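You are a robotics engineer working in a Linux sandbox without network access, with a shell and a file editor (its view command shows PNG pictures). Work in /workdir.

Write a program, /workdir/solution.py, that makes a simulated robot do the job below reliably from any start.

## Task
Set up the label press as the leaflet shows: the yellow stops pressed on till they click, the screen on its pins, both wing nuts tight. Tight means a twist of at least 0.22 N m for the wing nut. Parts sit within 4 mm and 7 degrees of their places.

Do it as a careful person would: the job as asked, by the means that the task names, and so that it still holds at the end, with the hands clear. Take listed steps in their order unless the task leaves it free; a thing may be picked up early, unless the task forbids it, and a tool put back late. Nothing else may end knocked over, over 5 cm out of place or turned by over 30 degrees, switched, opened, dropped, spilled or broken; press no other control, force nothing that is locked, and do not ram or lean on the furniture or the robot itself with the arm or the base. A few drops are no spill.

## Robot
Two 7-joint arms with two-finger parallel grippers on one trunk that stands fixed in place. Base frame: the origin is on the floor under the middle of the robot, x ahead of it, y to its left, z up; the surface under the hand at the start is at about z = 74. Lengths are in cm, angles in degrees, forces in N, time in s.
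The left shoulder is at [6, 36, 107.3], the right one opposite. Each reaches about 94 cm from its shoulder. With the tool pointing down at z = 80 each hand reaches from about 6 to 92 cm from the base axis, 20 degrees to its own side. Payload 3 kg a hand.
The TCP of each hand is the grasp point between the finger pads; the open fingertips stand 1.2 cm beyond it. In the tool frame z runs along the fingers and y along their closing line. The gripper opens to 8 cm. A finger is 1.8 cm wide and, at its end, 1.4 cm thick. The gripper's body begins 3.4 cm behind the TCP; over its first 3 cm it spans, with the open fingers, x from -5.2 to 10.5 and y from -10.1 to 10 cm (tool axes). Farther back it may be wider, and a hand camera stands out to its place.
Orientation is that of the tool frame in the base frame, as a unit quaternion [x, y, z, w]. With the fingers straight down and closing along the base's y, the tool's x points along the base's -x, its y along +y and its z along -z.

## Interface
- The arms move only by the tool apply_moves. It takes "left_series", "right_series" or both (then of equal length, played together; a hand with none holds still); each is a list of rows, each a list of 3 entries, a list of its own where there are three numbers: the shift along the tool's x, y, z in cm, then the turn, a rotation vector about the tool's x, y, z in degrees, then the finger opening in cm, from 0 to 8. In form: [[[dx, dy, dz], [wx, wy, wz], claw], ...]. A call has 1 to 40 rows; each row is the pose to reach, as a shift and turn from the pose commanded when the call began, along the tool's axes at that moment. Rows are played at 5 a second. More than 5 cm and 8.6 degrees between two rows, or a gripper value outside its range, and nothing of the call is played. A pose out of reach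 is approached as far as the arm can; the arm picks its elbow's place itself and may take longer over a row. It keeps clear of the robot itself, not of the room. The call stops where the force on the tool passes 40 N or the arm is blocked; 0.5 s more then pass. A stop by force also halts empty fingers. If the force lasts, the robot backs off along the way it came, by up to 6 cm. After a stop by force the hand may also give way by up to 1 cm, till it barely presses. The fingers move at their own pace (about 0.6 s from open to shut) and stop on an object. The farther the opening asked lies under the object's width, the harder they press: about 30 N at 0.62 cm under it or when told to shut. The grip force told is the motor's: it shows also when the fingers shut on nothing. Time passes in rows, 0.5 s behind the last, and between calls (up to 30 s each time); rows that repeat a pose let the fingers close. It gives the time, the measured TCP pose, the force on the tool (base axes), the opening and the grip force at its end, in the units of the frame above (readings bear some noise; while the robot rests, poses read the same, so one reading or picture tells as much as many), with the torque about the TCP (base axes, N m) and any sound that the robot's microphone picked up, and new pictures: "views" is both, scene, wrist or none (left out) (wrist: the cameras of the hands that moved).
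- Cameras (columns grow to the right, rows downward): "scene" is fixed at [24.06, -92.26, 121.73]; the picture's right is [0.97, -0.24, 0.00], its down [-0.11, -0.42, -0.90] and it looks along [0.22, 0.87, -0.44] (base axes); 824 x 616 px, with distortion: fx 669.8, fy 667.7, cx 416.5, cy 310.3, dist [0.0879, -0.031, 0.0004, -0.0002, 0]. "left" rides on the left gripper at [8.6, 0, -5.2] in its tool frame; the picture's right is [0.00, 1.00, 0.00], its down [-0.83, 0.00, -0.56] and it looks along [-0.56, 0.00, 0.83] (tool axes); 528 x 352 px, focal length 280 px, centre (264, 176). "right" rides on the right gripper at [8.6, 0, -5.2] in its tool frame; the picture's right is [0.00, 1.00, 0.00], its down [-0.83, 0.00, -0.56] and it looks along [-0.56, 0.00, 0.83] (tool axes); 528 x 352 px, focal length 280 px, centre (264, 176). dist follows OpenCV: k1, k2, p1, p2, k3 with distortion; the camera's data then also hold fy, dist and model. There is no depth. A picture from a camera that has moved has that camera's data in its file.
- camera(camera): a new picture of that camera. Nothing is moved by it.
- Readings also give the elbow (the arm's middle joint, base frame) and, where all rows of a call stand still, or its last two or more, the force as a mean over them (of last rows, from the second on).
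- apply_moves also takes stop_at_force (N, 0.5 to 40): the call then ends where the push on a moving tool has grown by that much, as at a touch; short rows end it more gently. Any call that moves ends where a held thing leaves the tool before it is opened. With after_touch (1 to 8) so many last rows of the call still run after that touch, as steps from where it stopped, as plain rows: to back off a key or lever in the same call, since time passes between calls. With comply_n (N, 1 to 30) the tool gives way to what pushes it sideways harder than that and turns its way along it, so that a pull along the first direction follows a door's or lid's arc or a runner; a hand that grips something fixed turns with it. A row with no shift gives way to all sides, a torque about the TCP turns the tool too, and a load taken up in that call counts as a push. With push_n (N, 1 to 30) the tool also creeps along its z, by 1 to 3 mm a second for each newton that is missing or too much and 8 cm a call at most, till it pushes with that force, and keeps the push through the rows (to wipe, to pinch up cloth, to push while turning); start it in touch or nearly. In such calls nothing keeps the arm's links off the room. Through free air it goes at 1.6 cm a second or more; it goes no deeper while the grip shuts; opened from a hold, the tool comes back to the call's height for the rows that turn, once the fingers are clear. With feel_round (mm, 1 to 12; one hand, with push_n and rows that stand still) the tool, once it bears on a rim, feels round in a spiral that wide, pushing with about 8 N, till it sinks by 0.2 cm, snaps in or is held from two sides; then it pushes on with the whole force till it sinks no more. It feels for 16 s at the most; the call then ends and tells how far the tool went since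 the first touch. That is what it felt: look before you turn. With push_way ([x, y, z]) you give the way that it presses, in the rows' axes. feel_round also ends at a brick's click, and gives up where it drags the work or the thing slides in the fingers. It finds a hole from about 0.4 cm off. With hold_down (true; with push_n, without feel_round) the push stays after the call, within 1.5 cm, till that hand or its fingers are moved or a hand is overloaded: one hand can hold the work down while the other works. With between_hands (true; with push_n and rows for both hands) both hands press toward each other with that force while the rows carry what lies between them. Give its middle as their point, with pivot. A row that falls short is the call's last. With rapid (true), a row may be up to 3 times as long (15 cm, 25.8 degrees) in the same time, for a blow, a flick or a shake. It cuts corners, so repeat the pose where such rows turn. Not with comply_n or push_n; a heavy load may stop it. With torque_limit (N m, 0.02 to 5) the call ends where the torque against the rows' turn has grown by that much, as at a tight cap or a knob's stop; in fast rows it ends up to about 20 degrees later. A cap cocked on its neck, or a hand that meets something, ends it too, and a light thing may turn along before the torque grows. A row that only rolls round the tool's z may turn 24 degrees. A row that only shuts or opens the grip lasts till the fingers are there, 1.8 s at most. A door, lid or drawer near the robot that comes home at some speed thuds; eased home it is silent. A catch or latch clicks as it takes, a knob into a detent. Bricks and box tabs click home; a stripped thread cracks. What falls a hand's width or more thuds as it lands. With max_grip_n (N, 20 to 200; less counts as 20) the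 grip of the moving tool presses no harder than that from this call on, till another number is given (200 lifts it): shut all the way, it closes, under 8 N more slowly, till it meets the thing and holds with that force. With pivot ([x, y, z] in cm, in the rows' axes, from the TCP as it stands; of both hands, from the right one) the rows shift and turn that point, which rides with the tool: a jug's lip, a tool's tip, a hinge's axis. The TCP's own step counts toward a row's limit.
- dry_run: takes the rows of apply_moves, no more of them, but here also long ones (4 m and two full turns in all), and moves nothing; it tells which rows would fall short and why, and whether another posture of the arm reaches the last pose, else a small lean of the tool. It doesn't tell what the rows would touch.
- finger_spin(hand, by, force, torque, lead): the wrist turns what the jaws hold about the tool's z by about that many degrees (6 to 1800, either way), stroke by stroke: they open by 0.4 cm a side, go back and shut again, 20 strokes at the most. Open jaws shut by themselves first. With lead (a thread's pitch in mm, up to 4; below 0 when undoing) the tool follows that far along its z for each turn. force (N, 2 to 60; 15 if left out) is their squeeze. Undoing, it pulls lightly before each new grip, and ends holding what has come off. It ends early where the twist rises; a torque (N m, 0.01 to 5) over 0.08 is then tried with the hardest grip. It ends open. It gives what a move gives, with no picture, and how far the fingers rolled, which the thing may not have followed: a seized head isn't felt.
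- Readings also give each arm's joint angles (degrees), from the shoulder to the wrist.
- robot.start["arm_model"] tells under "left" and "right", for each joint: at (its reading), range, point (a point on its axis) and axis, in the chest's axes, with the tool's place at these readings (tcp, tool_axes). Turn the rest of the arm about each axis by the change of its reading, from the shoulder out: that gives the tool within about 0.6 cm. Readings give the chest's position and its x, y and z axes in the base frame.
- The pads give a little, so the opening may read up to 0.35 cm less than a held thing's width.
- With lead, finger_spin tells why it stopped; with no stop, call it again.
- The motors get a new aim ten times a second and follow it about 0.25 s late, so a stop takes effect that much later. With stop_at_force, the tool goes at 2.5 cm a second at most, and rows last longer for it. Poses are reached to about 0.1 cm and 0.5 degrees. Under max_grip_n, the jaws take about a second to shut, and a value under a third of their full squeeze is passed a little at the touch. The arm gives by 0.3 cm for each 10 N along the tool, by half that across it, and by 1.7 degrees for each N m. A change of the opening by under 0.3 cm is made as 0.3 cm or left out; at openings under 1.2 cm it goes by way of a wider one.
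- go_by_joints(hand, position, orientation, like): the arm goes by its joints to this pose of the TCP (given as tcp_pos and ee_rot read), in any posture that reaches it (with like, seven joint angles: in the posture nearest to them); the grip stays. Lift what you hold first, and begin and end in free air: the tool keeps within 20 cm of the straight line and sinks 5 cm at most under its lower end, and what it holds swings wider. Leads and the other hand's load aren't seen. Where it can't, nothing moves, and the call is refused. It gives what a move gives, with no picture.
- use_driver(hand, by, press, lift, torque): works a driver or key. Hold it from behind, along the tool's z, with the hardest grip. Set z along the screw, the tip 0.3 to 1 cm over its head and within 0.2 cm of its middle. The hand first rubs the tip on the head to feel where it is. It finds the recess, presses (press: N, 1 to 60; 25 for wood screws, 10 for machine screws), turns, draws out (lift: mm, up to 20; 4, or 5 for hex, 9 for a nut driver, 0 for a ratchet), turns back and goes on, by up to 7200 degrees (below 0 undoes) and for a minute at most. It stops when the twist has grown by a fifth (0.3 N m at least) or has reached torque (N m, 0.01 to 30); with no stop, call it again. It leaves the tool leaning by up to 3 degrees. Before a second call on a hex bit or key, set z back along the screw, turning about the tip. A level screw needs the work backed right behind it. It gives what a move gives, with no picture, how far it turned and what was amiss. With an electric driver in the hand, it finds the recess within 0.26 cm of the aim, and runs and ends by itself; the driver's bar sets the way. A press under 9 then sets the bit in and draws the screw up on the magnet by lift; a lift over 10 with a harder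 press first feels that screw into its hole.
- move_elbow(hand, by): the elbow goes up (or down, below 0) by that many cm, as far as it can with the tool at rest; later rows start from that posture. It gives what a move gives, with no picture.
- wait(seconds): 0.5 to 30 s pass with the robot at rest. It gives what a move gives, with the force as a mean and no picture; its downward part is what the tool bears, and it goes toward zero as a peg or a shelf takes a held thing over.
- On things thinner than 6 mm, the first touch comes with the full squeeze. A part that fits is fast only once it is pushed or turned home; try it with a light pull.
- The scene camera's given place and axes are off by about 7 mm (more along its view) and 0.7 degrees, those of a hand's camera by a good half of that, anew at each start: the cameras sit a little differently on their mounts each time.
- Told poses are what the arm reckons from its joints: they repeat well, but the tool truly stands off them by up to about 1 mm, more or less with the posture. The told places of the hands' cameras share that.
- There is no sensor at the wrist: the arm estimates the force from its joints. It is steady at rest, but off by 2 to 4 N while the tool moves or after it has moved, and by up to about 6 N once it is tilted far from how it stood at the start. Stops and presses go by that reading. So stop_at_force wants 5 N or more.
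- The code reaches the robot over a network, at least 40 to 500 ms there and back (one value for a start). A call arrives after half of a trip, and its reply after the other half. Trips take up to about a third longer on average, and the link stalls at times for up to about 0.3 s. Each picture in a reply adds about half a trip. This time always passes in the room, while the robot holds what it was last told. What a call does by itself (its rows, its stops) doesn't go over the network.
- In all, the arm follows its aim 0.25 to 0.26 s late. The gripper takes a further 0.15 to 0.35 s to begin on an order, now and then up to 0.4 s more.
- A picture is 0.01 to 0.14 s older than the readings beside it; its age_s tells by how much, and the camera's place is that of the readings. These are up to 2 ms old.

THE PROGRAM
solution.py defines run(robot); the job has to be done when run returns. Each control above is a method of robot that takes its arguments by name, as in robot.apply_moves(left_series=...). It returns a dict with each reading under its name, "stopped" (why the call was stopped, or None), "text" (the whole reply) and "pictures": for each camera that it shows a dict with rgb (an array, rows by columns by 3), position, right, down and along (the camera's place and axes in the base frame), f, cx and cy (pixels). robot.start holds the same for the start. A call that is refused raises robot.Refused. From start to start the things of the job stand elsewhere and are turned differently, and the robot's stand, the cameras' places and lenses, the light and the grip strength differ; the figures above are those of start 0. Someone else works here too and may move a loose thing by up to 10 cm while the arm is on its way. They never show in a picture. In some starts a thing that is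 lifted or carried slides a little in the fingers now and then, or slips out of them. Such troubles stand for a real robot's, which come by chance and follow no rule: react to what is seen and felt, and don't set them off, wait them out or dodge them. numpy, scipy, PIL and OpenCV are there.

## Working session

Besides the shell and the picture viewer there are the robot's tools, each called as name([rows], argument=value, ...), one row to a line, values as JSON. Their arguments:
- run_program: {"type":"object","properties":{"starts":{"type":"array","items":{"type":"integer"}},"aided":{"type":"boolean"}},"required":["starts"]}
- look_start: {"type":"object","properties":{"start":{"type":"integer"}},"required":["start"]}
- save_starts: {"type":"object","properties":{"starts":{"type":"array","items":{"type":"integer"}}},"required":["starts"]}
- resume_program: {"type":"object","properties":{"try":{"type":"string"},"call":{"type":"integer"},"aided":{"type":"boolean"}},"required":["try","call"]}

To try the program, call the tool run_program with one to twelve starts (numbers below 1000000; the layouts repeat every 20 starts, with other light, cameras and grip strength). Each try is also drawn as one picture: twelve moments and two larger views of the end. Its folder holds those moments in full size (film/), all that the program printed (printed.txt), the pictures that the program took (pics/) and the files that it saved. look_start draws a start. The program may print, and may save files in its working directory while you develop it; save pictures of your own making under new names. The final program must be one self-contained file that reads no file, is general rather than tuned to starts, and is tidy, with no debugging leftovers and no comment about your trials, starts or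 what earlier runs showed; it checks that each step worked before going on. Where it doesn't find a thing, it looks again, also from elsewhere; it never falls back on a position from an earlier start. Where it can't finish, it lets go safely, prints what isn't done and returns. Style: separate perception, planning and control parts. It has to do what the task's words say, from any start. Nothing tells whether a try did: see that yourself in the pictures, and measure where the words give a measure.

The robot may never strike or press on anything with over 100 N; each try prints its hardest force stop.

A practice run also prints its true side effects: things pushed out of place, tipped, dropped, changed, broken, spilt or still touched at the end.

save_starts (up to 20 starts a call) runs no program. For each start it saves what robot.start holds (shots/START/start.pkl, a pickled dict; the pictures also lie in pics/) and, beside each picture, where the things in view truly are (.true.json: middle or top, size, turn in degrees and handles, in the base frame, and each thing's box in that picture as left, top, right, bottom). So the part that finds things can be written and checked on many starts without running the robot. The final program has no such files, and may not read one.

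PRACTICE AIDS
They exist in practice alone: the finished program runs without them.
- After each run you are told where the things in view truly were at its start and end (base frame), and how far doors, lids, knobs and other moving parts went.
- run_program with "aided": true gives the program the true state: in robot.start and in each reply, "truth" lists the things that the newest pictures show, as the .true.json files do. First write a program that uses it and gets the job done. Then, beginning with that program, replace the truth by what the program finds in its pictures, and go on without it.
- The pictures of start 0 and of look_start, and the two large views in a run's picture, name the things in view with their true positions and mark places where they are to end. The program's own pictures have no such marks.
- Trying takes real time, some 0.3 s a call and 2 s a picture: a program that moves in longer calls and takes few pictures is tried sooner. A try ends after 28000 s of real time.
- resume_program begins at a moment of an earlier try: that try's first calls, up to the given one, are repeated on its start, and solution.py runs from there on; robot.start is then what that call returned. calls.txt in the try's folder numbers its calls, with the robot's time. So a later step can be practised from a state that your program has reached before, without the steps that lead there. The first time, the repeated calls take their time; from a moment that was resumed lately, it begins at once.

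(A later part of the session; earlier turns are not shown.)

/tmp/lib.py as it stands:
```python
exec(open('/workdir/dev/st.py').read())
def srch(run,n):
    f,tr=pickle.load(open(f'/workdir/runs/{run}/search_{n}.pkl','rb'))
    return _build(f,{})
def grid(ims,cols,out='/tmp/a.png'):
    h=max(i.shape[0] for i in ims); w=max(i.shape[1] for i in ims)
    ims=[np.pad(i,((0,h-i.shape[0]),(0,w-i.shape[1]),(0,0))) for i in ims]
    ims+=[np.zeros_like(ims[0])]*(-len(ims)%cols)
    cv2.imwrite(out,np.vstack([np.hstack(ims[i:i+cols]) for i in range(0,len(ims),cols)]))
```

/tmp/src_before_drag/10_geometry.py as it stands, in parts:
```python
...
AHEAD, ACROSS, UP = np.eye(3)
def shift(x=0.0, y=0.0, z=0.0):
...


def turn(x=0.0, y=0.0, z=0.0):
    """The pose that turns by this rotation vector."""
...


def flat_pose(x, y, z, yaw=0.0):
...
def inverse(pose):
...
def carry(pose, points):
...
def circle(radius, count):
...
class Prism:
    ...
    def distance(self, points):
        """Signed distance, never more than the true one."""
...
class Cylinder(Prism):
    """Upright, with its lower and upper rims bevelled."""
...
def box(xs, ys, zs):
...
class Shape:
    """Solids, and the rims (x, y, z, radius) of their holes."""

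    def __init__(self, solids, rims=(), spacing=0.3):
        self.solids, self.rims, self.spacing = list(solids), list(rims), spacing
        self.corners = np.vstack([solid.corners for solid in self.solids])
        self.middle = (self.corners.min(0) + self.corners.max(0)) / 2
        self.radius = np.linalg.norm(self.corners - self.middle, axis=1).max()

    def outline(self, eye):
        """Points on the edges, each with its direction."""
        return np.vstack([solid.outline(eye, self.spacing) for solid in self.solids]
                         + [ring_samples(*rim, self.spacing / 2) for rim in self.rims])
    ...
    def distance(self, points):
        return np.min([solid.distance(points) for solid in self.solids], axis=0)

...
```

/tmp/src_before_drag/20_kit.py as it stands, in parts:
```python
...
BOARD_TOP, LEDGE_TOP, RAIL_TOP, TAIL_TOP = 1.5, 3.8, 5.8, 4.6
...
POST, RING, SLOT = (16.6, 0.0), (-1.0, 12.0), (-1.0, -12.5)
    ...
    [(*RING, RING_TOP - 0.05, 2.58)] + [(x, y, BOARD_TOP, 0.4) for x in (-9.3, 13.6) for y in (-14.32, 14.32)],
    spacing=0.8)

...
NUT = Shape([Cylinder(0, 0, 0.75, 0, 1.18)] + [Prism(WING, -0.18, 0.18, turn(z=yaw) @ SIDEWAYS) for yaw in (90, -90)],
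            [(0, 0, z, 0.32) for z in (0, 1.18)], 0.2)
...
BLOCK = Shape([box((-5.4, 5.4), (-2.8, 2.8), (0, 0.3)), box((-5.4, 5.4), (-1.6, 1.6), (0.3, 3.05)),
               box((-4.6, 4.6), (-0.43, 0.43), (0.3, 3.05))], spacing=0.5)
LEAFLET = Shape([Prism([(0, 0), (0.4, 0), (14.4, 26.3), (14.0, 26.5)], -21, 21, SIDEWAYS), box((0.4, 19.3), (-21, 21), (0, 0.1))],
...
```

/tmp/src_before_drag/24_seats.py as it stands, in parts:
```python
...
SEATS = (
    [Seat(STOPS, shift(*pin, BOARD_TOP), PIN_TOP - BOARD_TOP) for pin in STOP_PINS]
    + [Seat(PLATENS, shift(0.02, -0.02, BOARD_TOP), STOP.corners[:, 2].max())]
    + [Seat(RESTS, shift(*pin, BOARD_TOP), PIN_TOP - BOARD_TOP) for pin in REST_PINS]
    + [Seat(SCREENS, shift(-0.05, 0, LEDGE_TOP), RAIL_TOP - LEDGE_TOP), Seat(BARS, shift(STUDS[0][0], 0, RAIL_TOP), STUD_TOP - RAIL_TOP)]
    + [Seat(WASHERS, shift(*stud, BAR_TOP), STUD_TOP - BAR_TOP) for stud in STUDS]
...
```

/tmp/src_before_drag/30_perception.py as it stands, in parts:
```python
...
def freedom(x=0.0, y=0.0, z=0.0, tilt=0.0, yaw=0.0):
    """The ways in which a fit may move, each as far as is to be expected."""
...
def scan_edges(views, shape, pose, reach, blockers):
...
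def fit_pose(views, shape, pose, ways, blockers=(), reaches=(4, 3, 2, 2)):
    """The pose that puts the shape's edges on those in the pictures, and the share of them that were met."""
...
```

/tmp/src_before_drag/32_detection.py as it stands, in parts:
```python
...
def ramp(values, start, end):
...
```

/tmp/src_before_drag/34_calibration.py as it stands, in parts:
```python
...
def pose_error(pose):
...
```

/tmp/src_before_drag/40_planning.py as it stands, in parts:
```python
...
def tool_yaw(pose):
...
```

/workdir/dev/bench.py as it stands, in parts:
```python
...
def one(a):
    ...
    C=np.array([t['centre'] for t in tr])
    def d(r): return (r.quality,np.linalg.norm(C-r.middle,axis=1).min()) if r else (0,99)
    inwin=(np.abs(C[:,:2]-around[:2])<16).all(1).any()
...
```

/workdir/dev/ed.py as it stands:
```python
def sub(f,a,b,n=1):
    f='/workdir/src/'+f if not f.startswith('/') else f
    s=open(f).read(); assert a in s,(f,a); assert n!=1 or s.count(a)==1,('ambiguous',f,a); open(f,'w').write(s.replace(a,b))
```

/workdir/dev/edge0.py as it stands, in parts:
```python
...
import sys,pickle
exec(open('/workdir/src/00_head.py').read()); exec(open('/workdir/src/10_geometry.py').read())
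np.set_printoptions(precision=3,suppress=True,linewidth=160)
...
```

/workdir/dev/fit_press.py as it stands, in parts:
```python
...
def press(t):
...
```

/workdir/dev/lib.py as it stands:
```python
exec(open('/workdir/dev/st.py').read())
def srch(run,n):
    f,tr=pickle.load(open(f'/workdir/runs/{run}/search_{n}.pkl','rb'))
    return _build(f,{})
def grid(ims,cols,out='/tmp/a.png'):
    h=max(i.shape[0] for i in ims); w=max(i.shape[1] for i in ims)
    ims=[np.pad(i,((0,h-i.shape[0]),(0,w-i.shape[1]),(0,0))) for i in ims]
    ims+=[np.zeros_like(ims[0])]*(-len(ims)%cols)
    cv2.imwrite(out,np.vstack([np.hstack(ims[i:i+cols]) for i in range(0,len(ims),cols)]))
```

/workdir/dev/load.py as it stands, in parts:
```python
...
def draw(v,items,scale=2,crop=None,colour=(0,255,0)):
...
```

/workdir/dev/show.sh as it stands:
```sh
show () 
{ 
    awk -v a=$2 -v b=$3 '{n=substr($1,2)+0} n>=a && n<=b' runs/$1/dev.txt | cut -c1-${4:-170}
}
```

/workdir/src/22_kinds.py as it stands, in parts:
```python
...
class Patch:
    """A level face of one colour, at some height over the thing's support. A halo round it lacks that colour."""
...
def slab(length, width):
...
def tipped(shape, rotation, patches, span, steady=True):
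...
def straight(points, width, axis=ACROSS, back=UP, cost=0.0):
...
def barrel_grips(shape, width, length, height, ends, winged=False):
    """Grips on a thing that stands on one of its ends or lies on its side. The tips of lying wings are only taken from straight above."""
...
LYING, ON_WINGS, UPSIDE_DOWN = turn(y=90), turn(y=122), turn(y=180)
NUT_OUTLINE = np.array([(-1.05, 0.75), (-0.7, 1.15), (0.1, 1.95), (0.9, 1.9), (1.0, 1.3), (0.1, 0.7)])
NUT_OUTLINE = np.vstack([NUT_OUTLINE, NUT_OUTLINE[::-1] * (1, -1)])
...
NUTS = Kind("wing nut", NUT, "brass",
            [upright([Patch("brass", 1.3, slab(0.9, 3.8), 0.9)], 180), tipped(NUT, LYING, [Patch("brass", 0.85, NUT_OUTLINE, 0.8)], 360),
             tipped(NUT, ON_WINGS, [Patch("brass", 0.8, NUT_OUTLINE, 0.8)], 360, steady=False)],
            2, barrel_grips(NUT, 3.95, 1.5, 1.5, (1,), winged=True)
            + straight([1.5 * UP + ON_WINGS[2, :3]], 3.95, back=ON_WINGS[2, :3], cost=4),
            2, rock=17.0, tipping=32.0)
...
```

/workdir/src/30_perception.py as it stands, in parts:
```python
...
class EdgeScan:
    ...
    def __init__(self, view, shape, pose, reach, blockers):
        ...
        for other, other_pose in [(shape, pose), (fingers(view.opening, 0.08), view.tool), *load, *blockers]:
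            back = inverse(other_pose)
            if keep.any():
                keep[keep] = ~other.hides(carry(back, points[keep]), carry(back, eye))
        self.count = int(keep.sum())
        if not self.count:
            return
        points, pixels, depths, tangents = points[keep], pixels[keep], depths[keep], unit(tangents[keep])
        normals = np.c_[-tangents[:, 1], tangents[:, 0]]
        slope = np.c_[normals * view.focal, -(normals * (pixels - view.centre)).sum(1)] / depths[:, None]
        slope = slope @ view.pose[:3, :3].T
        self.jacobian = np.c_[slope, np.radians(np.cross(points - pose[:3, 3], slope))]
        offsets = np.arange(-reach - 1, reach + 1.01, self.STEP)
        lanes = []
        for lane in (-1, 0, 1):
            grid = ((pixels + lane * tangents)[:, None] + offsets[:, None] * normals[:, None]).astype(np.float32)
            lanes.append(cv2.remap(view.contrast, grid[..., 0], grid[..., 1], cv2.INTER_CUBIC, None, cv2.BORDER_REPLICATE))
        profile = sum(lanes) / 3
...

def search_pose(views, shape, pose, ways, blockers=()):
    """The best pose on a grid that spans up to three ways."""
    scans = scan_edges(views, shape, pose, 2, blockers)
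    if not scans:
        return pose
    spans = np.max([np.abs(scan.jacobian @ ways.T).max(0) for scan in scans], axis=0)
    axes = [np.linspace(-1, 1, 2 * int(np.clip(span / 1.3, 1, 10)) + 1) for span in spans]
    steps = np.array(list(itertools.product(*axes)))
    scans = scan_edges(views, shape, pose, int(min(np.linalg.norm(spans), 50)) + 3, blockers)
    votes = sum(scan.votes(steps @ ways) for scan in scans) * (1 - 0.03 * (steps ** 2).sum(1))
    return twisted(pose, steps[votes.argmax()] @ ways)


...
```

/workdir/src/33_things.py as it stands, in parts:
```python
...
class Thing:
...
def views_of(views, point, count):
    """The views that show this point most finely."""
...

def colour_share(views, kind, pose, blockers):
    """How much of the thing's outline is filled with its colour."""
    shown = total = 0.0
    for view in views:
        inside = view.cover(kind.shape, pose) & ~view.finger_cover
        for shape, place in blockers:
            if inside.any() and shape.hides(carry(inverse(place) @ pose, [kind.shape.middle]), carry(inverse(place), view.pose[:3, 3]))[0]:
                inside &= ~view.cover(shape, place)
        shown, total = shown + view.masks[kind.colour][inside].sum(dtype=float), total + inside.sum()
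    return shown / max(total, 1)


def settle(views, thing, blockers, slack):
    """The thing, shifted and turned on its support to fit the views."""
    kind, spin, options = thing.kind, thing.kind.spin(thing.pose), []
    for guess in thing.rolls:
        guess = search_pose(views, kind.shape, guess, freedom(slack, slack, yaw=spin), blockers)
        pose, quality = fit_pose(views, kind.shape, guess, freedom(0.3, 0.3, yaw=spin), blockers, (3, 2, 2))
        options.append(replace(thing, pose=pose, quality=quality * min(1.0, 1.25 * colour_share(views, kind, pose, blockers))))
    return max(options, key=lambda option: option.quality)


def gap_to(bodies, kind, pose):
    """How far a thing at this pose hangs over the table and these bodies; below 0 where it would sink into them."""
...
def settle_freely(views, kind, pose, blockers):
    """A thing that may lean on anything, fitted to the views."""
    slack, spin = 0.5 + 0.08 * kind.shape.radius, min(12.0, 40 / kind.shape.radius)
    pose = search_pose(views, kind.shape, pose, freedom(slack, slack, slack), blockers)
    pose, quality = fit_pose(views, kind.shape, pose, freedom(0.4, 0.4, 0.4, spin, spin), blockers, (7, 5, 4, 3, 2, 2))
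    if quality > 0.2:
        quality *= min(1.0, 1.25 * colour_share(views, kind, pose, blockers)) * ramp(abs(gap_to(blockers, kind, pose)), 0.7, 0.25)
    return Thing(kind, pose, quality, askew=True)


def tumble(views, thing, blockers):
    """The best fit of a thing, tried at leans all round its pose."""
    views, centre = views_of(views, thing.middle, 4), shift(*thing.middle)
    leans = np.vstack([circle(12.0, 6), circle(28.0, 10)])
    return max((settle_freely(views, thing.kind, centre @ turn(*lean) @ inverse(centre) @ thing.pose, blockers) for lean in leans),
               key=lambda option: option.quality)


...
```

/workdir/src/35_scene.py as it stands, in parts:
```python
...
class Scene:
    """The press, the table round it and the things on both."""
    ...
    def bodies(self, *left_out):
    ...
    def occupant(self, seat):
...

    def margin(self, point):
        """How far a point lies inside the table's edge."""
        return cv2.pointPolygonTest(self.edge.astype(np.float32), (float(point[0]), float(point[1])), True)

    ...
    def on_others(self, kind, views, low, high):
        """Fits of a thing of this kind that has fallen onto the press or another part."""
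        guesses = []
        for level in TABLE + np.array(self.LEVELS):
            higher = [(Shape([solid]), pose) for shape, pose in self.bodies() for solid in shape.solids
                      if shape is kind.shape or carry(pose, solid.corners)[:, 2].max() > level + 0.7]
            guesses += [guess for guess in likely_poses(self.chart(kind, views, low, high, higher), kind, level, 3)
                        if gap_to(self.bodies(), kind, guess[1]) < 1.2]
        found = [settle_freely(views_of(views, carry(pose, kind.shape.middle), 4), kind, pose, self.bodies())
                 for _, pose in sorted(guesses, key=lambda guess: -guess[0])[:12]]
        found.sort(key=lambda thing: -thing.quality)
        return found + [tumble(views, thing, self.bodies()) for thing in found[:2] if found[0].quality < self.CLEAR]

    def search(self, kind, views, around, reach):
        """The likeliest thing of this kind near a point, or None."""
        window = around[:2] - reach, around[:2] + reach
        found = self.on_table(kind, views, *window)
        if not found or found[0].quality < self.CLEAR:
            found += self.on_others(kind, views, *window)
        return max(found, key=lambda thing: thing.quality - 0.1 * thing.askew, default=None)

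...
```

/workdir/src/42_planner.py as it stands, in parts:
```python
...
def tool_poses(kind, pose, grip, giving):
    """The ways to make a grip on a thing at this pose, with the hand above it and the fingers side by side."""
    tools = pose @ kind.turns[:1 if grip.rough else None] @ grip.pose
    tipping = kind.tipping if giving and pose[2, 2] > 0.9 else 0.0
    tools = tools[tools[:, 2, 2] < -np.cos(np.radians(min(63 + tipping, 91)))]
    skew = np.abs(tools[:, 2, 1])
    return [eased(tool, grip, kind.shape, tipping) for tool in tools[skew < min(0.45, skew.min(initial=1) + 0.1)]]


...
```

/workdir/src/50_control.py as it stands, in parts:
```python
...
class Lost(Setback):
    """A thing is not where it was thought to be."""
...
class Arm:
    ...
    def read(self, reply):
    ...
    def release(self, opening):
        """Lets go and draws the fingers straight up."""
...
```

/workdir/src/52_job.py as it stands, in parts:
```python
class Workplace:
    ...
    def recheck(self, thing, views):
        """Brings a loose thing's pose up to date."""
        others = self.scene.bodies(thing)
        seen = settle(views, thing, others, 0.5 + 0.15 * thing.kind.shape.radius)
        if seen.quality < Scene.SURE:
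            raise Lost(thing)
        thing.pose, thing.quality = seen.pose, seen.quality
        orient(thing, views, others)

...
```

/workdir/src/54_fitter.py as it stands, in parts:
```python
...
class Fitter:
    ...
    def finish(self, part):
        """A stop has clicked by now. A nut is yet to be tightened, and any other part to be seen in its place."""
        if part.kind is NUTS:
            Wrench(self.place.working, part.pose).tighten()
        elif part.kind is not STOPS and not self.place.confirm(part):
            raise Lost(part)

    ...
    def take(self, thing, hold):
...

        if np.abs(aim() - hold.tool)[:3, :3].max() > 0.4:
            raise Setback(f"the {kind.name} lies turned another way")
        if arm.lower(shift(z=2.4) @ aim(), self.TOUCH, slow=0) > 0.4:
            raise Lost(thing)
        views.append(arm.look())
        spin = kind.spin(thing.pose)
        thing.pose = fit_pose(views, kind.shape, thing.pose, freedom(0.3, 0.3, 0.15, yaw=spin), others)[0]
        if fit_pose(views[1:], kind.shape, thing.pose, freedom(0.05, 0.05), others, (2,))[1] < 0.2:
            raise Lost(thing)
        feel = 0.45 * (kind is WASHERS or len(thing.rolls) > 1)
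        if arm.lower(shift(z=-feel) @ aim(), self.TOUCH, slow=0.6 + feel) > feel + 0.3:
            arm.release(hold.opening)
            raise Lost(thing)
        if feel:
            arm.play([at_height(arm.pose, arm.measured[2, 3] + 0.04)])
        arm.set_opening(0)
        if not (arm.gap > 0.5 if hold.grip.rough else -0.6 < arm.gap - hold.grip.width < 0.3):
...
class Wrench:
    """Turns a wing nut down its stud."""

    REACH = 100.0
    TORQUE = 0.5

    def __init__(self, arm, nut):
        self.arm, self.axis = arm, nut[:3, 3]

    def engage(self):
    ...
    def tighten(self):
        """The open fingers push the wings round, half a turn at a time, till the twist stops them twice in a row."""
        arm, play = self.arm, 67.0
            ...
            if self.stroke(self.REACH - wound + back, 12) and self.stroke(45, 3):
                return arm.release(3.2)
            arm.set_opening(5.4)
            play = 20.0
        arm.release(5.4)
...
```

View /tmp/a.png

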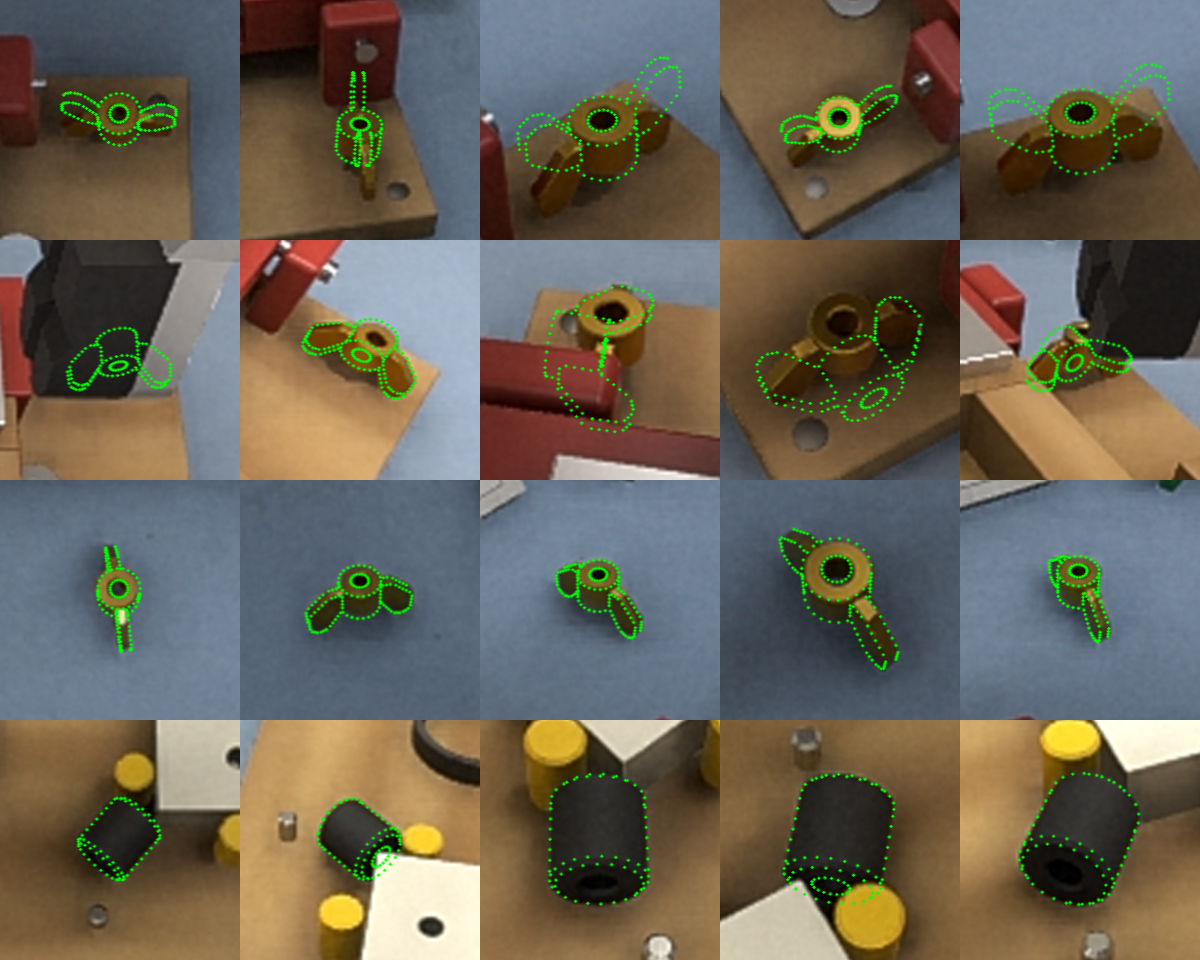

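```bash
cd /workdir; rm -rf /tmp/src_b2; cp -r src /tmp/src_b2; cat > /tmp/e.py <<'EOF'
exec(open('/workdir/dev/ed.py').read())
sub('30_perception.py','''        normals = np.c_[-tangents[:, 1], tangents[:, 0]]
        slope =''','''        self.pixels, self.tangents, normals = pixels, tangents, np.c_[-tangents[:, 1], tangents[:, 0]]
        slope =''')
sub('30_perception.py','''def search_pose(''','''def borrowed_share(views, shape, pose, blockers):
    """How much of a shape's outline runs along the edges of things that are known already."""
    borrowed = []
    for view in views:
        for own in scan_edges([view], shape, pose, 1, blockers):
            shared = np.zeros(own.count, bool)
            for known in (scan for other in blockers for scan in scan_edges([view], *other, 1, blockers)):
                ways = own.pixels[:, None] - known.pixels
                aside = ways[..., 0] * known.tangents[:, 1] - ways[..., 1] * known.tangents[:, 0]
                shared |= ((np.abs(aside) < 1.5) & (np.linalg.norm(ways, axis=2) < 9) & (np.abs(own.tangents @ known.tangents.T) > 0.98)).any(1)
            borrowed += list(shared)
    return sum(borrowed) / max(1, len(borrowed))


def search_pose(''')
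sub('33_things.py','''def colour_share(views, kind, pose, blockers):
    """How much of the thing's outline is filled with its colour."""''','''def colour_match(views, kind, pose, blockers):
    """1 where enough of the thing's outline is filled with its colour, 0 where next to none is."""''')
sub('33_things.py','''    return shown / max(total, 1)''','''    return ramp(shown / max(total, 1), 0.1, 0.55)''')
sub('33_things.py','''        options.append(replace(thing, pose=pose, quality=quality * min(1.0, 1.25 * colour_share(views, kind, pose, blockers))))''',
'''        options.append(replace(thing, pose=pose, quality=max(quality - doubt, quality * colour_match(views, kind, pose, blockers))))''')
sub('33_things.py','''def settle(views, thing, blockers, slack):
    """The thing, shifted and turned on its support to fit the views."""''','''def settle(views, thing, blockers, slack, doubt=1.0):
    """The thing, shifted and turned on its support to fit the views. A wrong colour lowers its quality by the doubt at most."""''')
sub('33_things.py','''    if quality > 0.2:
        quality *= min(1.0, 1.25 * colour_share(views, kind, pose, blockers)) * ramp(abs(gap_to(blockers, kind, pose)), 0.7, 0.25)
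    return Thing(kind, pose, quality, askew=True)''','''    trust = ramp(abs(gap_to(blockers, kind, pose)), 0.7, 0.25) * (colour_match(views, kind, pose, blockers) if quality > 0.2 else 1)
    if quality * trust > 0.25:
        trust *= ramp(borrowed_share(views, kind.shape, pose, blockers) / quality, 0.8, 0.4)
    return Thing(kind, pose, quality * trust, askew=True)''')
sub('22_kinds.py','''             tipped(NUT, ON_WINGS, [Patch("brass", 0.8, NUT_OUTLINE, 0.8)], 360, steady=False)],
            2, barrel_grips(NUT, 3.95, 1.5, 1.5, (1,), winged=True)
''','''             tipped(NUT, ON_WINGS, [Patch("brass", 0.8, NUT_OUTLINE, 0.8)], 360, steady=False),
             tipped(NUT, UPSIDE_DOWN, [Patch("brass", 0.8, slab(0.9, 3.8), 0.9), Patch("brass", 2.1, circle(0.75, 16))], 180, steady=False)],
            2, barrel_grips(NUT, 3.95, 1.5, 1.5, (1,), winged=True) + straight([0.78 * UP], 3.95, back=-UP, cost=4)
''')
sub('42_planner.py','''    tipping = kind.tipping if giving and pose[2, 2] > 0.9 else 0.0''','''    tipping = kind.tipping if giving and (pose[2, 2] > 0.9 or kind is NUTS) else 0.0''')
sub('35_scene.py','''        found = [settle_freely(views_of(views, carry(pose, kind.shape.middle), 4), kind, pose, self.bodies())
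                 for _, pose in sorted(guesses, key=lambda guess: -guess[0])[:12]]
        found.sort(key=lambda thing: -thing.quality)
        return found + [tumble(views, thing, self.bodies()) for thing in found[:2] if found[0].quality < self.CLEAR]''',
'''        found = [settle_freely(views_of(views, carry(pose, kind.shape.middle), 4), kind, pose, self.bodies())
                 for _, pose in sorted(guesses, key=lambda guess: -guess[0])[:12]]
        found.sort(key=lambda thing: -thing.quality)
        if found and found[0].quality > self.CLEAR:
            return found
        seat = next(seat for seat in SEATS if seat.kind is kind and not self.occupant(seat))
        cocked = [Thing(kind, shift(z=share * seat.guided) @ self.press @ seat.pose) for share in (0.1, 0.6)]
        return found + [tumble(views, thing, self.bodies()) for thing in found[:2] + cocked]''')
sub('33_things.py','''    leans = np.vstack([circle(12.0, 6), circle(28.0, 10)])''','''    leans = np.vstack([(0, 0), circle(12.0, 6), circle(28.0, 10)])''')
sub('52_job.py','''        """Brings a loose thing's pose up to date."""
        others = self.scene.bodies(thing)
        seen = settle(views, thing, others, 0.5 + 0.15 * thing.kind.shape.radius)
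        if seen.quality < Scene.SURE:''','''        """Brings a loose thing's pose up to date, unless it is hidden."""
        others = self.scene.bodies(thing)
        if is_hidden(views, thing, others):
            return
        seen = settle(views, thing, others, 0.5 + 0.15 * thing.kind.shape.radius, doubt=0.35)
        if seen.quality < Scene.SURE:''')
sub('33_things.py','''def colour_match(''','''def is_hidden(views, thing, blockers):
    """True if other things cover most of its edges."""
    shown, whole = [sum(scan.count for scan in scan_edges(views, *thing.body, 1, others)) for others in (blockers, ())]
    return shown < 0.3 * whole


def colour_match(''')
sub('54_fitter.py','''        if fit_pose(views[1:], kind.shape, thing.pose, freedom(0.05, 0.05), others, (2,))[1] < 0.2:
            raise Lost(thing)''','''        clarity = fit_pose(views[1:], kind.shape, thing.pose, freedom(0.05, 0.05), others, (2,))[1]
        if clarity < 0.2 and not is_hidden(views[1:], thing, others):
            raise Lost(thing)''')
EOF
python3 /tmp/e.py; grep -n colour_share src/*.py
python3 - <<'EOF'
s=open('/workdir/dev/bench.py').read()
s=s.replace("    def d(r)","""    if run=='031_start27':
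        C=np.array([r0.middle])
        if n>1180: C=carry(sc.press,[(-1.3,-12.5,5.6)])
        if 110<n<120: C=carry(sc.press,[(3.2,8.5,2.2)])
        if 890<n<916: C=np.array([srch(run,915)[4].middle])
    def d(r)""")
open('/workdir/dev/bench.py','w').write(s)
EOF
time python3 dev/bench.py
```

```text
25 1159 g nut 2 was q0.34 d25.4 now q0.44 d25.4 outside FALSE
25 1163 g nut 3 was q0.73 d23.5 now q0.46 d23.4 outside FALSE
27 111  stop 2 was q0.38 d17.2 now q0.25 d17.5 outside -
27 115  stop 3 was q0.31 d17.5 now q0.25 d17.4 outside -
27 117  stop 4 was q0.25 d17.3 now q0.25 d17.4 outside -
27 119  stop 5 was q0.25 d17.4 now q0.25 d17.4 outside -
27 893 g nut 2 was q0.34 d0.5 now q0.29 d1.6  -
27 895 g nut 3 was q0.23 d0.9 now q0.32 d0.9  FALSE
27 897 g nut 4 was q0.55 d10.5 now q0.48 d1.2  FALSE
27 911 g nut 2 was q0.29 d6.3 now q0.33 d6.3  FALSE
27 913 g nut 3 was q0.40 d0.6 now q0.42 d0.7  OK
27 915 g nut 4 was q0.70 d0.0 now q0.39 d0.1  OK
27 1187 eegee 2 was q0.55 d11.3 now q0.40 d20.6  FALSE
27 1189 eegee 3 was q0.51 d19.3 now q0.40 d20.6  FALSE
27 1191 eegee 4 was q0.52 d5.9 now q0.29 d1.8  -
27 1193 eegee 5 was q0.38 d4.1 now q0.25 d6.5  -
27 1204 eegee 2 was q0.42 d17.8 now q0.25 d15.8  -
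27 1206 eegee 3 was q0.46 d6.1 now q0.13 d6.0  -
27 1208 eegee 4 was q0.27 d2.1 now q0.24 d7.0  -
27 1210 eegee 5 was q0.40 d4.0 now q0.17 d5.7  -
27 1217 eegee 2 was q0.44 d17.6 now q0.25 d18.1  -
27 1219 eegee 3 was q0.12 d4.0 now q0.12 d4.0  -
27 1221 eegee 4 was q0.28 d2.8 now q0.25 d7.6  -
27 1223 eegee 5 was q0.14 d5.0 now q0.25 d14.0  -
27 1260 eegee 2 was q0.55 d21.5 now q0.23 d20.4  -
27 1262 eegee 3 was q0.33 d21.1 now q0.24 d15.3  -
27 1264 eegee 4 was q0.35 d21.1 now q0.15 d4.2  -
27 1266 eegee 5 was q0.32 d21.3 now q0.15 d4.5  -
27 1272 eegee 2 was q0.73 d6.1 now q0.25 d8.3 outside -
27 1274 eegee 3 was q0.53 d21.1 now q0.25 d12.2 outside -
27 1276 eegee 4 was q0.46 d7.9 now q0.25 d12.2 outside -
27 1278 eegee 5 was q0.33 d7.7 now q0.50 d0.7 outside OK
good 79 was 69 false 7 of 108 time 4.876862870322333
real	4m26.040s
user	8m42.224s
sys	0m0.979s
```

```bash
cd /workdir; cat > /tmp/v.py <<'EOF'
exec(open('/tmp/lib.py').read())
ims=[]
sc,kind,views,around,r=srch('031_start27',915)
print(carry(inverse(sc.press),r.middle),borrowed_share(views,kind.shape,r.pose,sc.bodies()))
ims+=[draw(v,[r.body],3,300) for v in views]+[np.zeros((300,300,3),np.uint8)]
for n in (1193,1278):
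    sc,kind,views,around,r=srch('031_start27',n)
    seat=SEATS[-1]; best=[]
    for share in (.1,.6):
        for lean in (0,12,-12,20):
            t=settle_freely(views[:3],kind,shift(z=share*seat.guided)@sc.press@seat.pose@shift(z=3)@turn(y=lean)@shift(z=-3),sc.bodies()); best.append(t)
            print(n,share,lean,round(t.quality,2),round(fit_pose(views,kind.shape,t.pose,freedom(.05,.05),sc.bodies(),(2,))[1],2),round(gap_to(sc.bodies(),kind,t.pose),2),round(borrowed_share(views,kind.shape,t.pose,sc.bodies()),2),pose_error(inverse(sc.press@seat.pose)@t.pose).round(1))
    t=max(best,key=lambda t:t.quality)
    ims+=[draw(v,[t.body],2,300) for v in views]
grid(ims,5)
EOF
python3 /tmp/v.py
```

```text
[ 5.67 -4.24  5.01] 0.006369426751592357
1193 0.1 0 0.0 0.47 -1.12 0.27 [ 0.6 -0.1  0.5 -0.6  0.5  1. ]
1193 0.1 12 0.0 0.67 -1.21 0.14 [-0.5 -0.   1.4  0.1 13.6  0.6]
1193 0.1 -12 0.0 0.36 -1.22 0.2 [ 1.1  0.   0.8  0.4 -5.5  0.1]
1193 0.1 20 0.0 0.69 -1.2 0.13 [-0.5 -0.   1.4  0.1 13.8  0.7]
1193 0.6 0 0.0 0.45 -1.12 0.28 [ 0.6 -0.1  0.6 -0.6  0.2  1. ]
1193 0.6 12 0.0 0.68 -1.21 0.13 [-0.5 -0.   1.4  0.1 13.7  0.6]
1193 0.6 -12 0.0 0.29 -1.22 0.15 [  1.7   0.    1.3   0.4 -12.8   0.3]
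1193 0.6 20 0.0 0.68 -1.2 0.13 [-0.5 -0.   1.4  0.1 13.8  0.7]
1278 0.1 0 0.0 0.43 -1.21 0.22 [ 0.1 -0.2  0.6 -2.3  3.8 -2.3]
1278 0.1 12 0.0 0.71 -1.21 0.1 [-0.5 -0.1  1.3 -1.  14.6 -0.6]
1278 0.1 -12 0.0 0.42 -1.22 0.07 [ 1.2 -0.6  0.1  1.8 -5.3 14.2]
1278 0.1 20 0.0 0.71 -1.22 0.1 [-0.5 -0.2  1.3 -1.1 14.8 -0.9]
1278 0.6 0 0.0 0.43 -1.22 0.22 [ 0.  -0.1  0.6 -1.7  4.3 -2.6]
1278 0.6 12 0.0 0.71 -1.22 0.11 [-0.5 -0.1  1.3 -0.9 14.5 -0.4]
1278 0.6 -12 0.0 0.26 -1.22 0.18 [ 1.3 -0.2  0.5  0.4 -8.6  2.8]
1278 0.6 20 0.0 0.71 -1.22 0.11 [-0.5 -0.1  1.3 -1.  14.8 -0.7]
```

View /tmp/a.png

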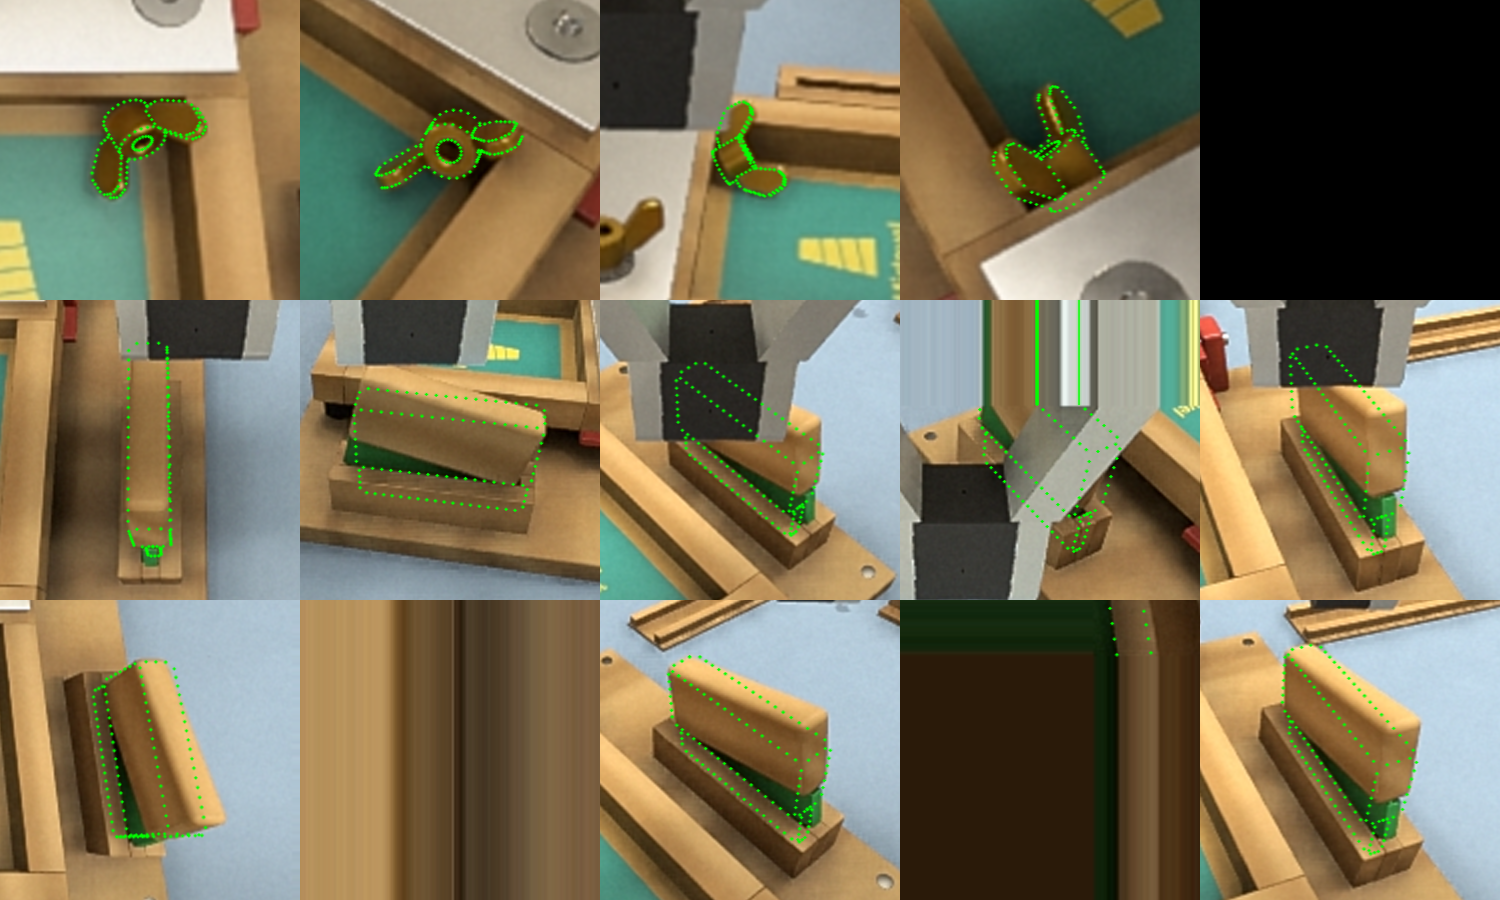

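```bash
cd /workdir; cat > /tmp/e.py <<'EOF'
exec(open('/workdir/dev/ed.py').read())
sub('10_geometry.py','''    """Solids, and the rims (x, y, z, radius) of their holes."""

    def __init__(self, solids, rims=(), spacing=0.3):
        self.solids, self.rims, self.spacing = list(solids), list(rims), spacing''','''    """Solids, the rims (x, y, z, radius) of their holes, and the hollows that other things can stand in."""

    def __init__(self, solids, rims=(), spacing=0.3, hollows=()):
        self.solids, self.rims, self.spacing, self.hollows = list(solids), list(rims), spacing, hollows''')
sub('10_geometry.py','''        return np.min([solid.distance(points) for solid in self.solids], axis=0)''','''        solid = np.min([solid.distance(points) for solid in self.solids], axis=0)
        return np.max([solid] + [-hollow.distance(points) for hollow in self.hollows], axis=0)''')
sub('20_kit.py','''    spacing=0.8)''','''    0.8, [box((-5.6, 3.6), (-12.93, -12.07), (BOARD_TOP, 9)), Cylinder(*RING, 2.58, BOARD_TOP, 9)])''')
sub('20_kit.py','''box((-4.6, 4.6), (-0.43, 0.43), (0.3, 3.05))], spacing=0.5)''','''box((-4.6, 4.6), (-0.43, 0.43), (0.3, 3.05))], spacing=0.5, hollows=[box((-4.6, 4.6), (-0.43, 0.43), (0, 9))])''')
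sub('35_scene.py','''        return found + [tumble(views, thing, self.bodies()) for thing in found[:2] + cocked]''','''        best = max((tumble(views, thing, self.bodies()) for thing in found[:3] + cocked), key=lambda thing: thing.quality)
        return found + [best, tumble(views, best, self.bodies())]''')
sub('35_scene.py','''        found = [settle_freely(views_of(views, carry(pose, kind.shape.middle), 4), kind, pose, self.bodies())
                 for _, pose in sorted(guesses, key=lambda guess: -guess[0])[:12]]
        found.sort(key=lambda thing: -thing.quality)
''','''        found = [settle_freely(views_of(views, carry(pose, kind.shape.middle), 4), kind, pose, self.bodies())
                 for _, pose in sorted(guesses, key=lambda guess: -guess[0])[:16]]
        found = sorted(filter(self.is_new, found), key=lambda thing: -thing.quality)
''')
sub('35_scene.py','''        return max(found, key=lambda thing: thing.quality - 0.1 * thing.askew, default=None)''','''        return max(filter(self.is_new, found), key=lambda thing: thing.quality - 0.1 * thing.askew, default=None)''')
sub('35_scene.py','''    def margin(self, point):''','''    def is_new(self, thing):
        """False where a thing of its kind is known to be already."""
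        return all(np.linalg.norm(thing.middle - other.middle) > 0.45 * thing.kind.shape.radius
                   for other in self.things if other.kind is thing.kind)

    def margin(self, point):''')
sub('33_things.py','''    if quality * trust > 0.25:''','''    if quality * trust > 0.2:''')
EOF
python3 /tmp/e.py; time python3 dev/bench.py
```

```text
25 1159 g nut 2 was q0.34 d25.4 now q0.44 d25.4 outside FALSE
25 1163 g nut 3 was q0.73 d23.5 now q0.29 d26.4 outside -
27 111  stop 2 was q0.38 d17.2 now q0.20 d17.6 outside -
27 115  stop 3 was q0.31 d17.5 now q0.19 d4.8 outside -
27 117  stop 4 was q0.25 d17.3 now q0.20 d17.3 outside -
27 119  stop 5 was q0.25 d17.4 now q0.19 d4.6 outside -
27 893 g nut 2 was q0.34 d0.5 now q0.71 d1.1  FALSE
27 895 g nut 3 was q0.23 d0.9 now q0.49 d0.9  FALSE
27 897 g nut 4 was q0.55 d10.5 now q0.48 d1.2  FALSE
good 99 was 69 false 4 of 108 time 7.856377705379769
real	7m15.667s
user	13m56.870s
sys	0m1.037s
```

```bash
cd /workdir; cat > /tmp/e.py <<'EOF'
exec(open('/workdir/dev/ed.py').read())
sub('54_fitter.py','''            Wrench(self.place.working, part.pose).tighten()
''','''            part.pose = Wrench(self.place.working, part.pose).tighten()
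''')
sub('54_fitter.py','''till the twist stops them twice in a row."""''','''till the twist stops them twice in a row. Gives the nut's pose."""''')
sub('54_fitter.py','''                return arm.release(3.2)
''','''                arm.release(3.2)
                return flat_pose(*self.axis, tool_yaw(arm.pose) - self.LEAD)
''')
sub('54_fitter.py','''    REACH = 100.0
''','''    REACH, LEAD = 100.0, 50.0
''')
EOF
python3 /tmp/e.py; . dev/show.sh; show 031_start27 1110 1180 160 | grep -v "advance SETBACK\|recover SETBACK\|cramped\|set_opening"; show 031_start25 225 262 150 | grep -v "advance SETBACK\|recover SETBACK\|cramped\|set_opening"; show 031_start25 358 378 150 | grep -v "advance SETBACK\|recover SETBACK\|cramped\|set_opening";  show 031_start25 452 515 150 | grep -v "advance SETBACK\|recover SETBACK\|cramped\|set_opening"
```

```text
[1110] lower 8.0 short -0.03 miss [-0.04  0.02] F [ 1.3 -0.4 -2.9]
[1114] confirm True  [(0.68, array([0.01, 0.01]))]
[1114] == checkpoint step 14
[1114] next_transfer ink pot   left [34.8 40.8 78.2] yaw -0 pitch 52 c3 -> [49.2 40.  78.4] yaw -0 pitch 47 c3 
[1116] recheck ink pot q 0.75 cert 0.0 [34.6  40.82 76.83] [34.7, 40.9, 76.8]
[1119] lower 8.0 short 0.02 miss [ 0.03 -0.06] F [ 1.   0.7 -0.6]
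[1121] take in hand off nominal [ 0.02 -0.   -0.01]
[1125] lower 8.0 short -0.01 miss [-0.02  0.15] F [ 0.6  0.7 -2.3]
[1128] next_transfer ink pot   left [49.3 40.1 79.4] yaw -0 pitch -0 c3 -> [46.  14.  80.9] yaw -75 pitch 0 c1 FINAL
[1130] recheck ink pot q 0.46 cert 0.0 [49.12 40.34 76.83] [34.7, 40.9, 76.8]
[1133] lower 8.0 short 0.05 miss [0.01 0.02] F [ 1.7 -0.2 -1.6]
[1135] take in hand off nominal [ 0.   -0.    0.06]
[1138] DROPPED ink pot at [ 0.97 13.9   7.48]
[1142] search 2 ('q 0.63', '', array([ 0.4, 24.6,  2.6]), array([-1.,  0.,  0.]))
[1142] look_near ink pot [46.8  16.43 75.  ] True [array([47.43, 26.57, 76.6 ])]
[1142] next_transfer ink pot   left [48.4 27.5 76.8] yaw 42 pitch 52 c3 -> [48.9 40.2 78.4] yaw -75 pitch -33 c3 
[1144] recheck ink pot q 0.40 cert 0.0 [47.39 26.53 76.6 ] [34.7, 40.9, 76.8]
[1147] lower 8.0 short -0.01 miss [ 0.01 -0.04] F [ 0.6 -0.6 -1.2]
[1149] take in hand off nominal [-0.01  0.01  0.02]
[1152] lower 8.0 short 0.03 miss [-0.04 -0.01] F [ 1.8  0.9 -2.4]
[1155] next_transfer ink pot   left [48.9 40.3 79.4] yaw 0 pitch 0 c3 -> [46.  14.  80.9] yaw -105 pitch 0 c1 FINAL
[1157] recheck ink pot q 0.52 cert 0.0 [48.99 40.16 76.83] [34.7, 40.9, 76.8]
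[1160] lower 8.0 short 0.01 miss [ 0.05 -0.02] F [ 1.5  0.9 -1. ]
[1162] take in hand off nominal [ 0.02  0.   -0.07]
[1168] lower 8.0 short 0.04 miss [0.04 0.01] F [ 0.1  1.3 -1. ]
[1172] confirm True  [(0.78, array([-0.18,  0.07]))]
[1172] == checkpoint step 15
[1172] next_transfer squeegee   right [ 59.9 -49.5  79.4] yaw -84 pitch 0 c0 -> [ 45.9 -10.5  80.9] yaw -0 pitch 0 c0 FINAL
[1175] recheck squeegee q 0.63 cert 0.0 [ 59.9  -49.63  77.03] [59.9, -49.6, 77.0]
[1178] lower 8.0 short 0.01 miss [0.02 0.03] F [1.4 0.2 1.1]
[1180] take in hand off nominal [-0.07  0.06 -0.07]
[226] DROPPED yellow stop at [ 9.55  8.42 10.25]
[230] search 2 ('q 0.87', 'askew', array([ 8.4, 11. ,  2.1]), array([-1.  ,  0.  , -0.06]))
[234] search 3 ('q 0.87', 'askew', array([ 8.3, 11. ,  2.1]), array([-1.  , -0.  , -0.04]))
[234] look_near yellow stop [48.62  9.49 75.  ] True [array([50.32, 12.93, 76.14])]
[234] next_transfer yellow stop   right [50.8 13.5 76.7] yaw 49 pitch 2 c18 -> [ 63.3 -13.9  75.3] yaw 169 pitch 0 c8 
[236] recheck yellow stop q 0.90 cert 2.4 [50.4  12.95 76.14] [50.4, 13.0, 76.2]
[238] recheck yellow stop q 0.83 cert 4.4 [50.37 13.   76.14] [50.4, 13.0, 76.2]
[241] lower 8.0 short 0.08 miss [-0.07  0.07] F [-2.6  2.4  0.2]
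[243] take in hand off nominal [-0.18  0.08  0.01]
[245] lower 8.0 short 0.15 miss [0.01 0.02] F [-0.7  0.3 -0.1]
[248] next_transfer yellow stop   right [ 63.8 -14.   75.3] yaw -8 pitch -0 c1 -> [ 61.9 -28.   75.3] yaw 180 pitch 0 c1 
[250] recheck SETBACK the yellow stop is not where it was
[250] take SETBACK the yellow stop is not where it was
[254] search 2 ('q 0.79', '', array([ 21.9, -16.7,   0.7]), array([-1.,  0.,  0.]))
[254] look_near yellow stop [ 63.75 -14.03  74.68] True [array([ 63.78, -14.83,  74.68])]
[254] next_transfer yellow stop   right [ 63.8 -14.8  75.3] yaw 167 pitch 0 c1 -> [ 61.9 -28.   75.3] yaw 180 pitch 0 c1 
[256] recheck yellow stop q 0.58 cert 0.9 [ 63.77 -14.9   74.68] [63.9, -14.9, 74.7]
[256] next_transfer yellow stop   right [ 63.8 -14.9  75.3] yaw 167 pitch 0 c1 -> [ 61.9 -28.   75.3] yaw -0 pitch 0 c0 
[258] recheck yellow stop q 0.97 cert 3.0 [ 63.77 -14.86  74.68] [63.9, -14.9, 74.7]
[260] recheck yellow stop q 0.82 cert 5.5 [ 63.74 -14.91  74.68] [63.9, -14.9, 74.7]
[359] DROPPED rubber rest at [ -7.47 -16.49   7.09]
[363] search 2 ('q 0.76', '', array([ -9.3, -19. ,   1.1]), array([-1.,  0.,  0.]))
[363] look_near rubber rest [ 33.78 -15.49  75.  ] True [array([ 59.14, -37.96,  75.15]), array([ 32.52, -16.97,  75.09])]
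[363] next_transfer rubber rest   right [ 59.1 -38.   76. ] yaw -0 pitch 0 c1 -> [34.   7.  77.5] yaw -0 pitch 0 c1 FINAL
[368] recheck SETBACK the rubber rest is not where it was
[368] take SETBACK the rubber rest is not where it was
[372] search 2 ('q 0.74', '', array([ 25.9, -39.5,   1.2]), array([0., 0., 1.]))
[372] look_near rubber rest [ 59.14 -37.96  75.15] True [array([ 32.52, -16.97,  75.09]), array([ 67.67, -37.59,  75.15])]
[372] next_transfer rubber rest   left [ 32.5 -17.   75.3] yaw -27 pitch 0 c6 -> [ 45.9 -18.   75.3] yaw -30 pitch 0 c2 
[375] recheck rubber rest q 0.80 cert 0.0 [ 32.53 -16.96  75.09] [32.6, -17.0, 75.0]
[378] lower 8.0 short 0.02 miss [ 0.04 -0.05] F [-1.2 -0.4  0.5]
[453] lower 8.0 short -0.04 miss [-0.01 -0.03] F [-0.7  0.3 -0.3]
[455] take in hand off nominal [ 0.02  0.04 -0.09]
[456]   ! apply_moves stopped in row 4 (left hand): the held thing left the tool; the commanded pose is now the measured one 
[456] t: 1235.5 left_tcp_pos: [45.93, 33.61, 83.69] left_ee_rot: [0.995, 0.101, 0.0, 0.001] left_ft_force: [-0.4, -0.6, -0.6] left_ft_torque: [-0.07, 
[456] left FELL SHORT at [45.9 33.6 83.6] yaw -168 pitch -0 goal [42.7  2.2 85. ] yaw -32 pitch 0 29 joints [  30.    6.  -25.  156.    8.   19. -170.
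[461] search 2 ('q 0.82', '', array([ 5.2, 25.4,  1. ]), array([0., 0., 1.]))
[461] look_near screen [45.9  33.61 75.  ] True [array([47.2 , 27.36, 75.  ])]
[461] next_transfer screen   left [45.9 33.7 75.9] yaw 11 pitch 0 c11 -> [41.9 -4.5 79.7] yaw 180 pitch 0 c1 FINAL
[463] recheck screen q 0.85 cert 10.7 [47.19 27.36 75.  ] [47.3, 27.4, 75.0]
[466] lower 8.0 short 0.04 miss [0.02 0.05] F [-0.7  0.6 -0.7]
[468] take in hand off nominal [0.03 0.02 0.04]
[470] has_slid SLID
[470] mount SETBACK the screen has slid in the fingers
[472] lower 8.0 short 0.17 miss [0.04 0.03] F [-0.3 -0.7 -2. ]
[475] next_transfer screen   left [50.3 38.8 75.9] yaw -60 pitch 0 c6 -> [41.9  8.5 79.7] yaw 180 pitch 0 c2 FINAL
[477] recheck screen q 0.87 cert 0.4 [55.95 42.09 75.  ] [56.0, 42.2, 75.0]
[480] lower 8.0 short 0.04 miss [-0.    0.02] F [ 0.4  0.3 -0.1]
[482] take in hand off nominal [-0.05  0.01 -0.04]
[489] lower 8.0 short 0.67 miss [0.03 0.06] F [-0.6  0.   0. ]
[490] lower 8.0 short 0.67 miss [0.02 0.06] F [-0.2 -0.7 -0.5]
[491] lower 18 short 0.66 miss [0.03 0.05] F [-2.   1.6 14.7]
[491] insert MISSED
[494] lower 8.0 short 0.65 miss [0.03 0.04] F [-0.8 -0.1  0.4]
[495] lower 8.0 short 0.65 miss [0.02 0.04] F [-0.6  0.   0.9]
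[496] lower 18 short 0.64 miss [0.03 0.04] F [-0.1  0.   0.4]
[496] insert MISSED
[496] mount SETBACK the screen does not go into its place
[499] lower 8.0 short 0.82 miss [ 0.2  -0.04] F [ 0.   0.1 -0.4]
[502] next_transfer screen   left [61.8 38.7 75.9] yaw -121 pitch 0 c1 -> [41.9  8.5 79.7] yaw -0 pitch 0 c2 FINAL
[504] recheck screen q 0.78 cert 0.9 [56.29 41.93 75.  ] [56.3, 41.9, 75.0]
[507] lower 8.0 short 0.04 miss [-0.03 -0.01] F [ 0.7  1.4 -0.4]
[509] take in hand off nominal [-0.    0.01  0.03]
[515] lower 8.0 short 0.12 miss [ 0.03 -0.05] F [-0.7  1.  -1.3]
```

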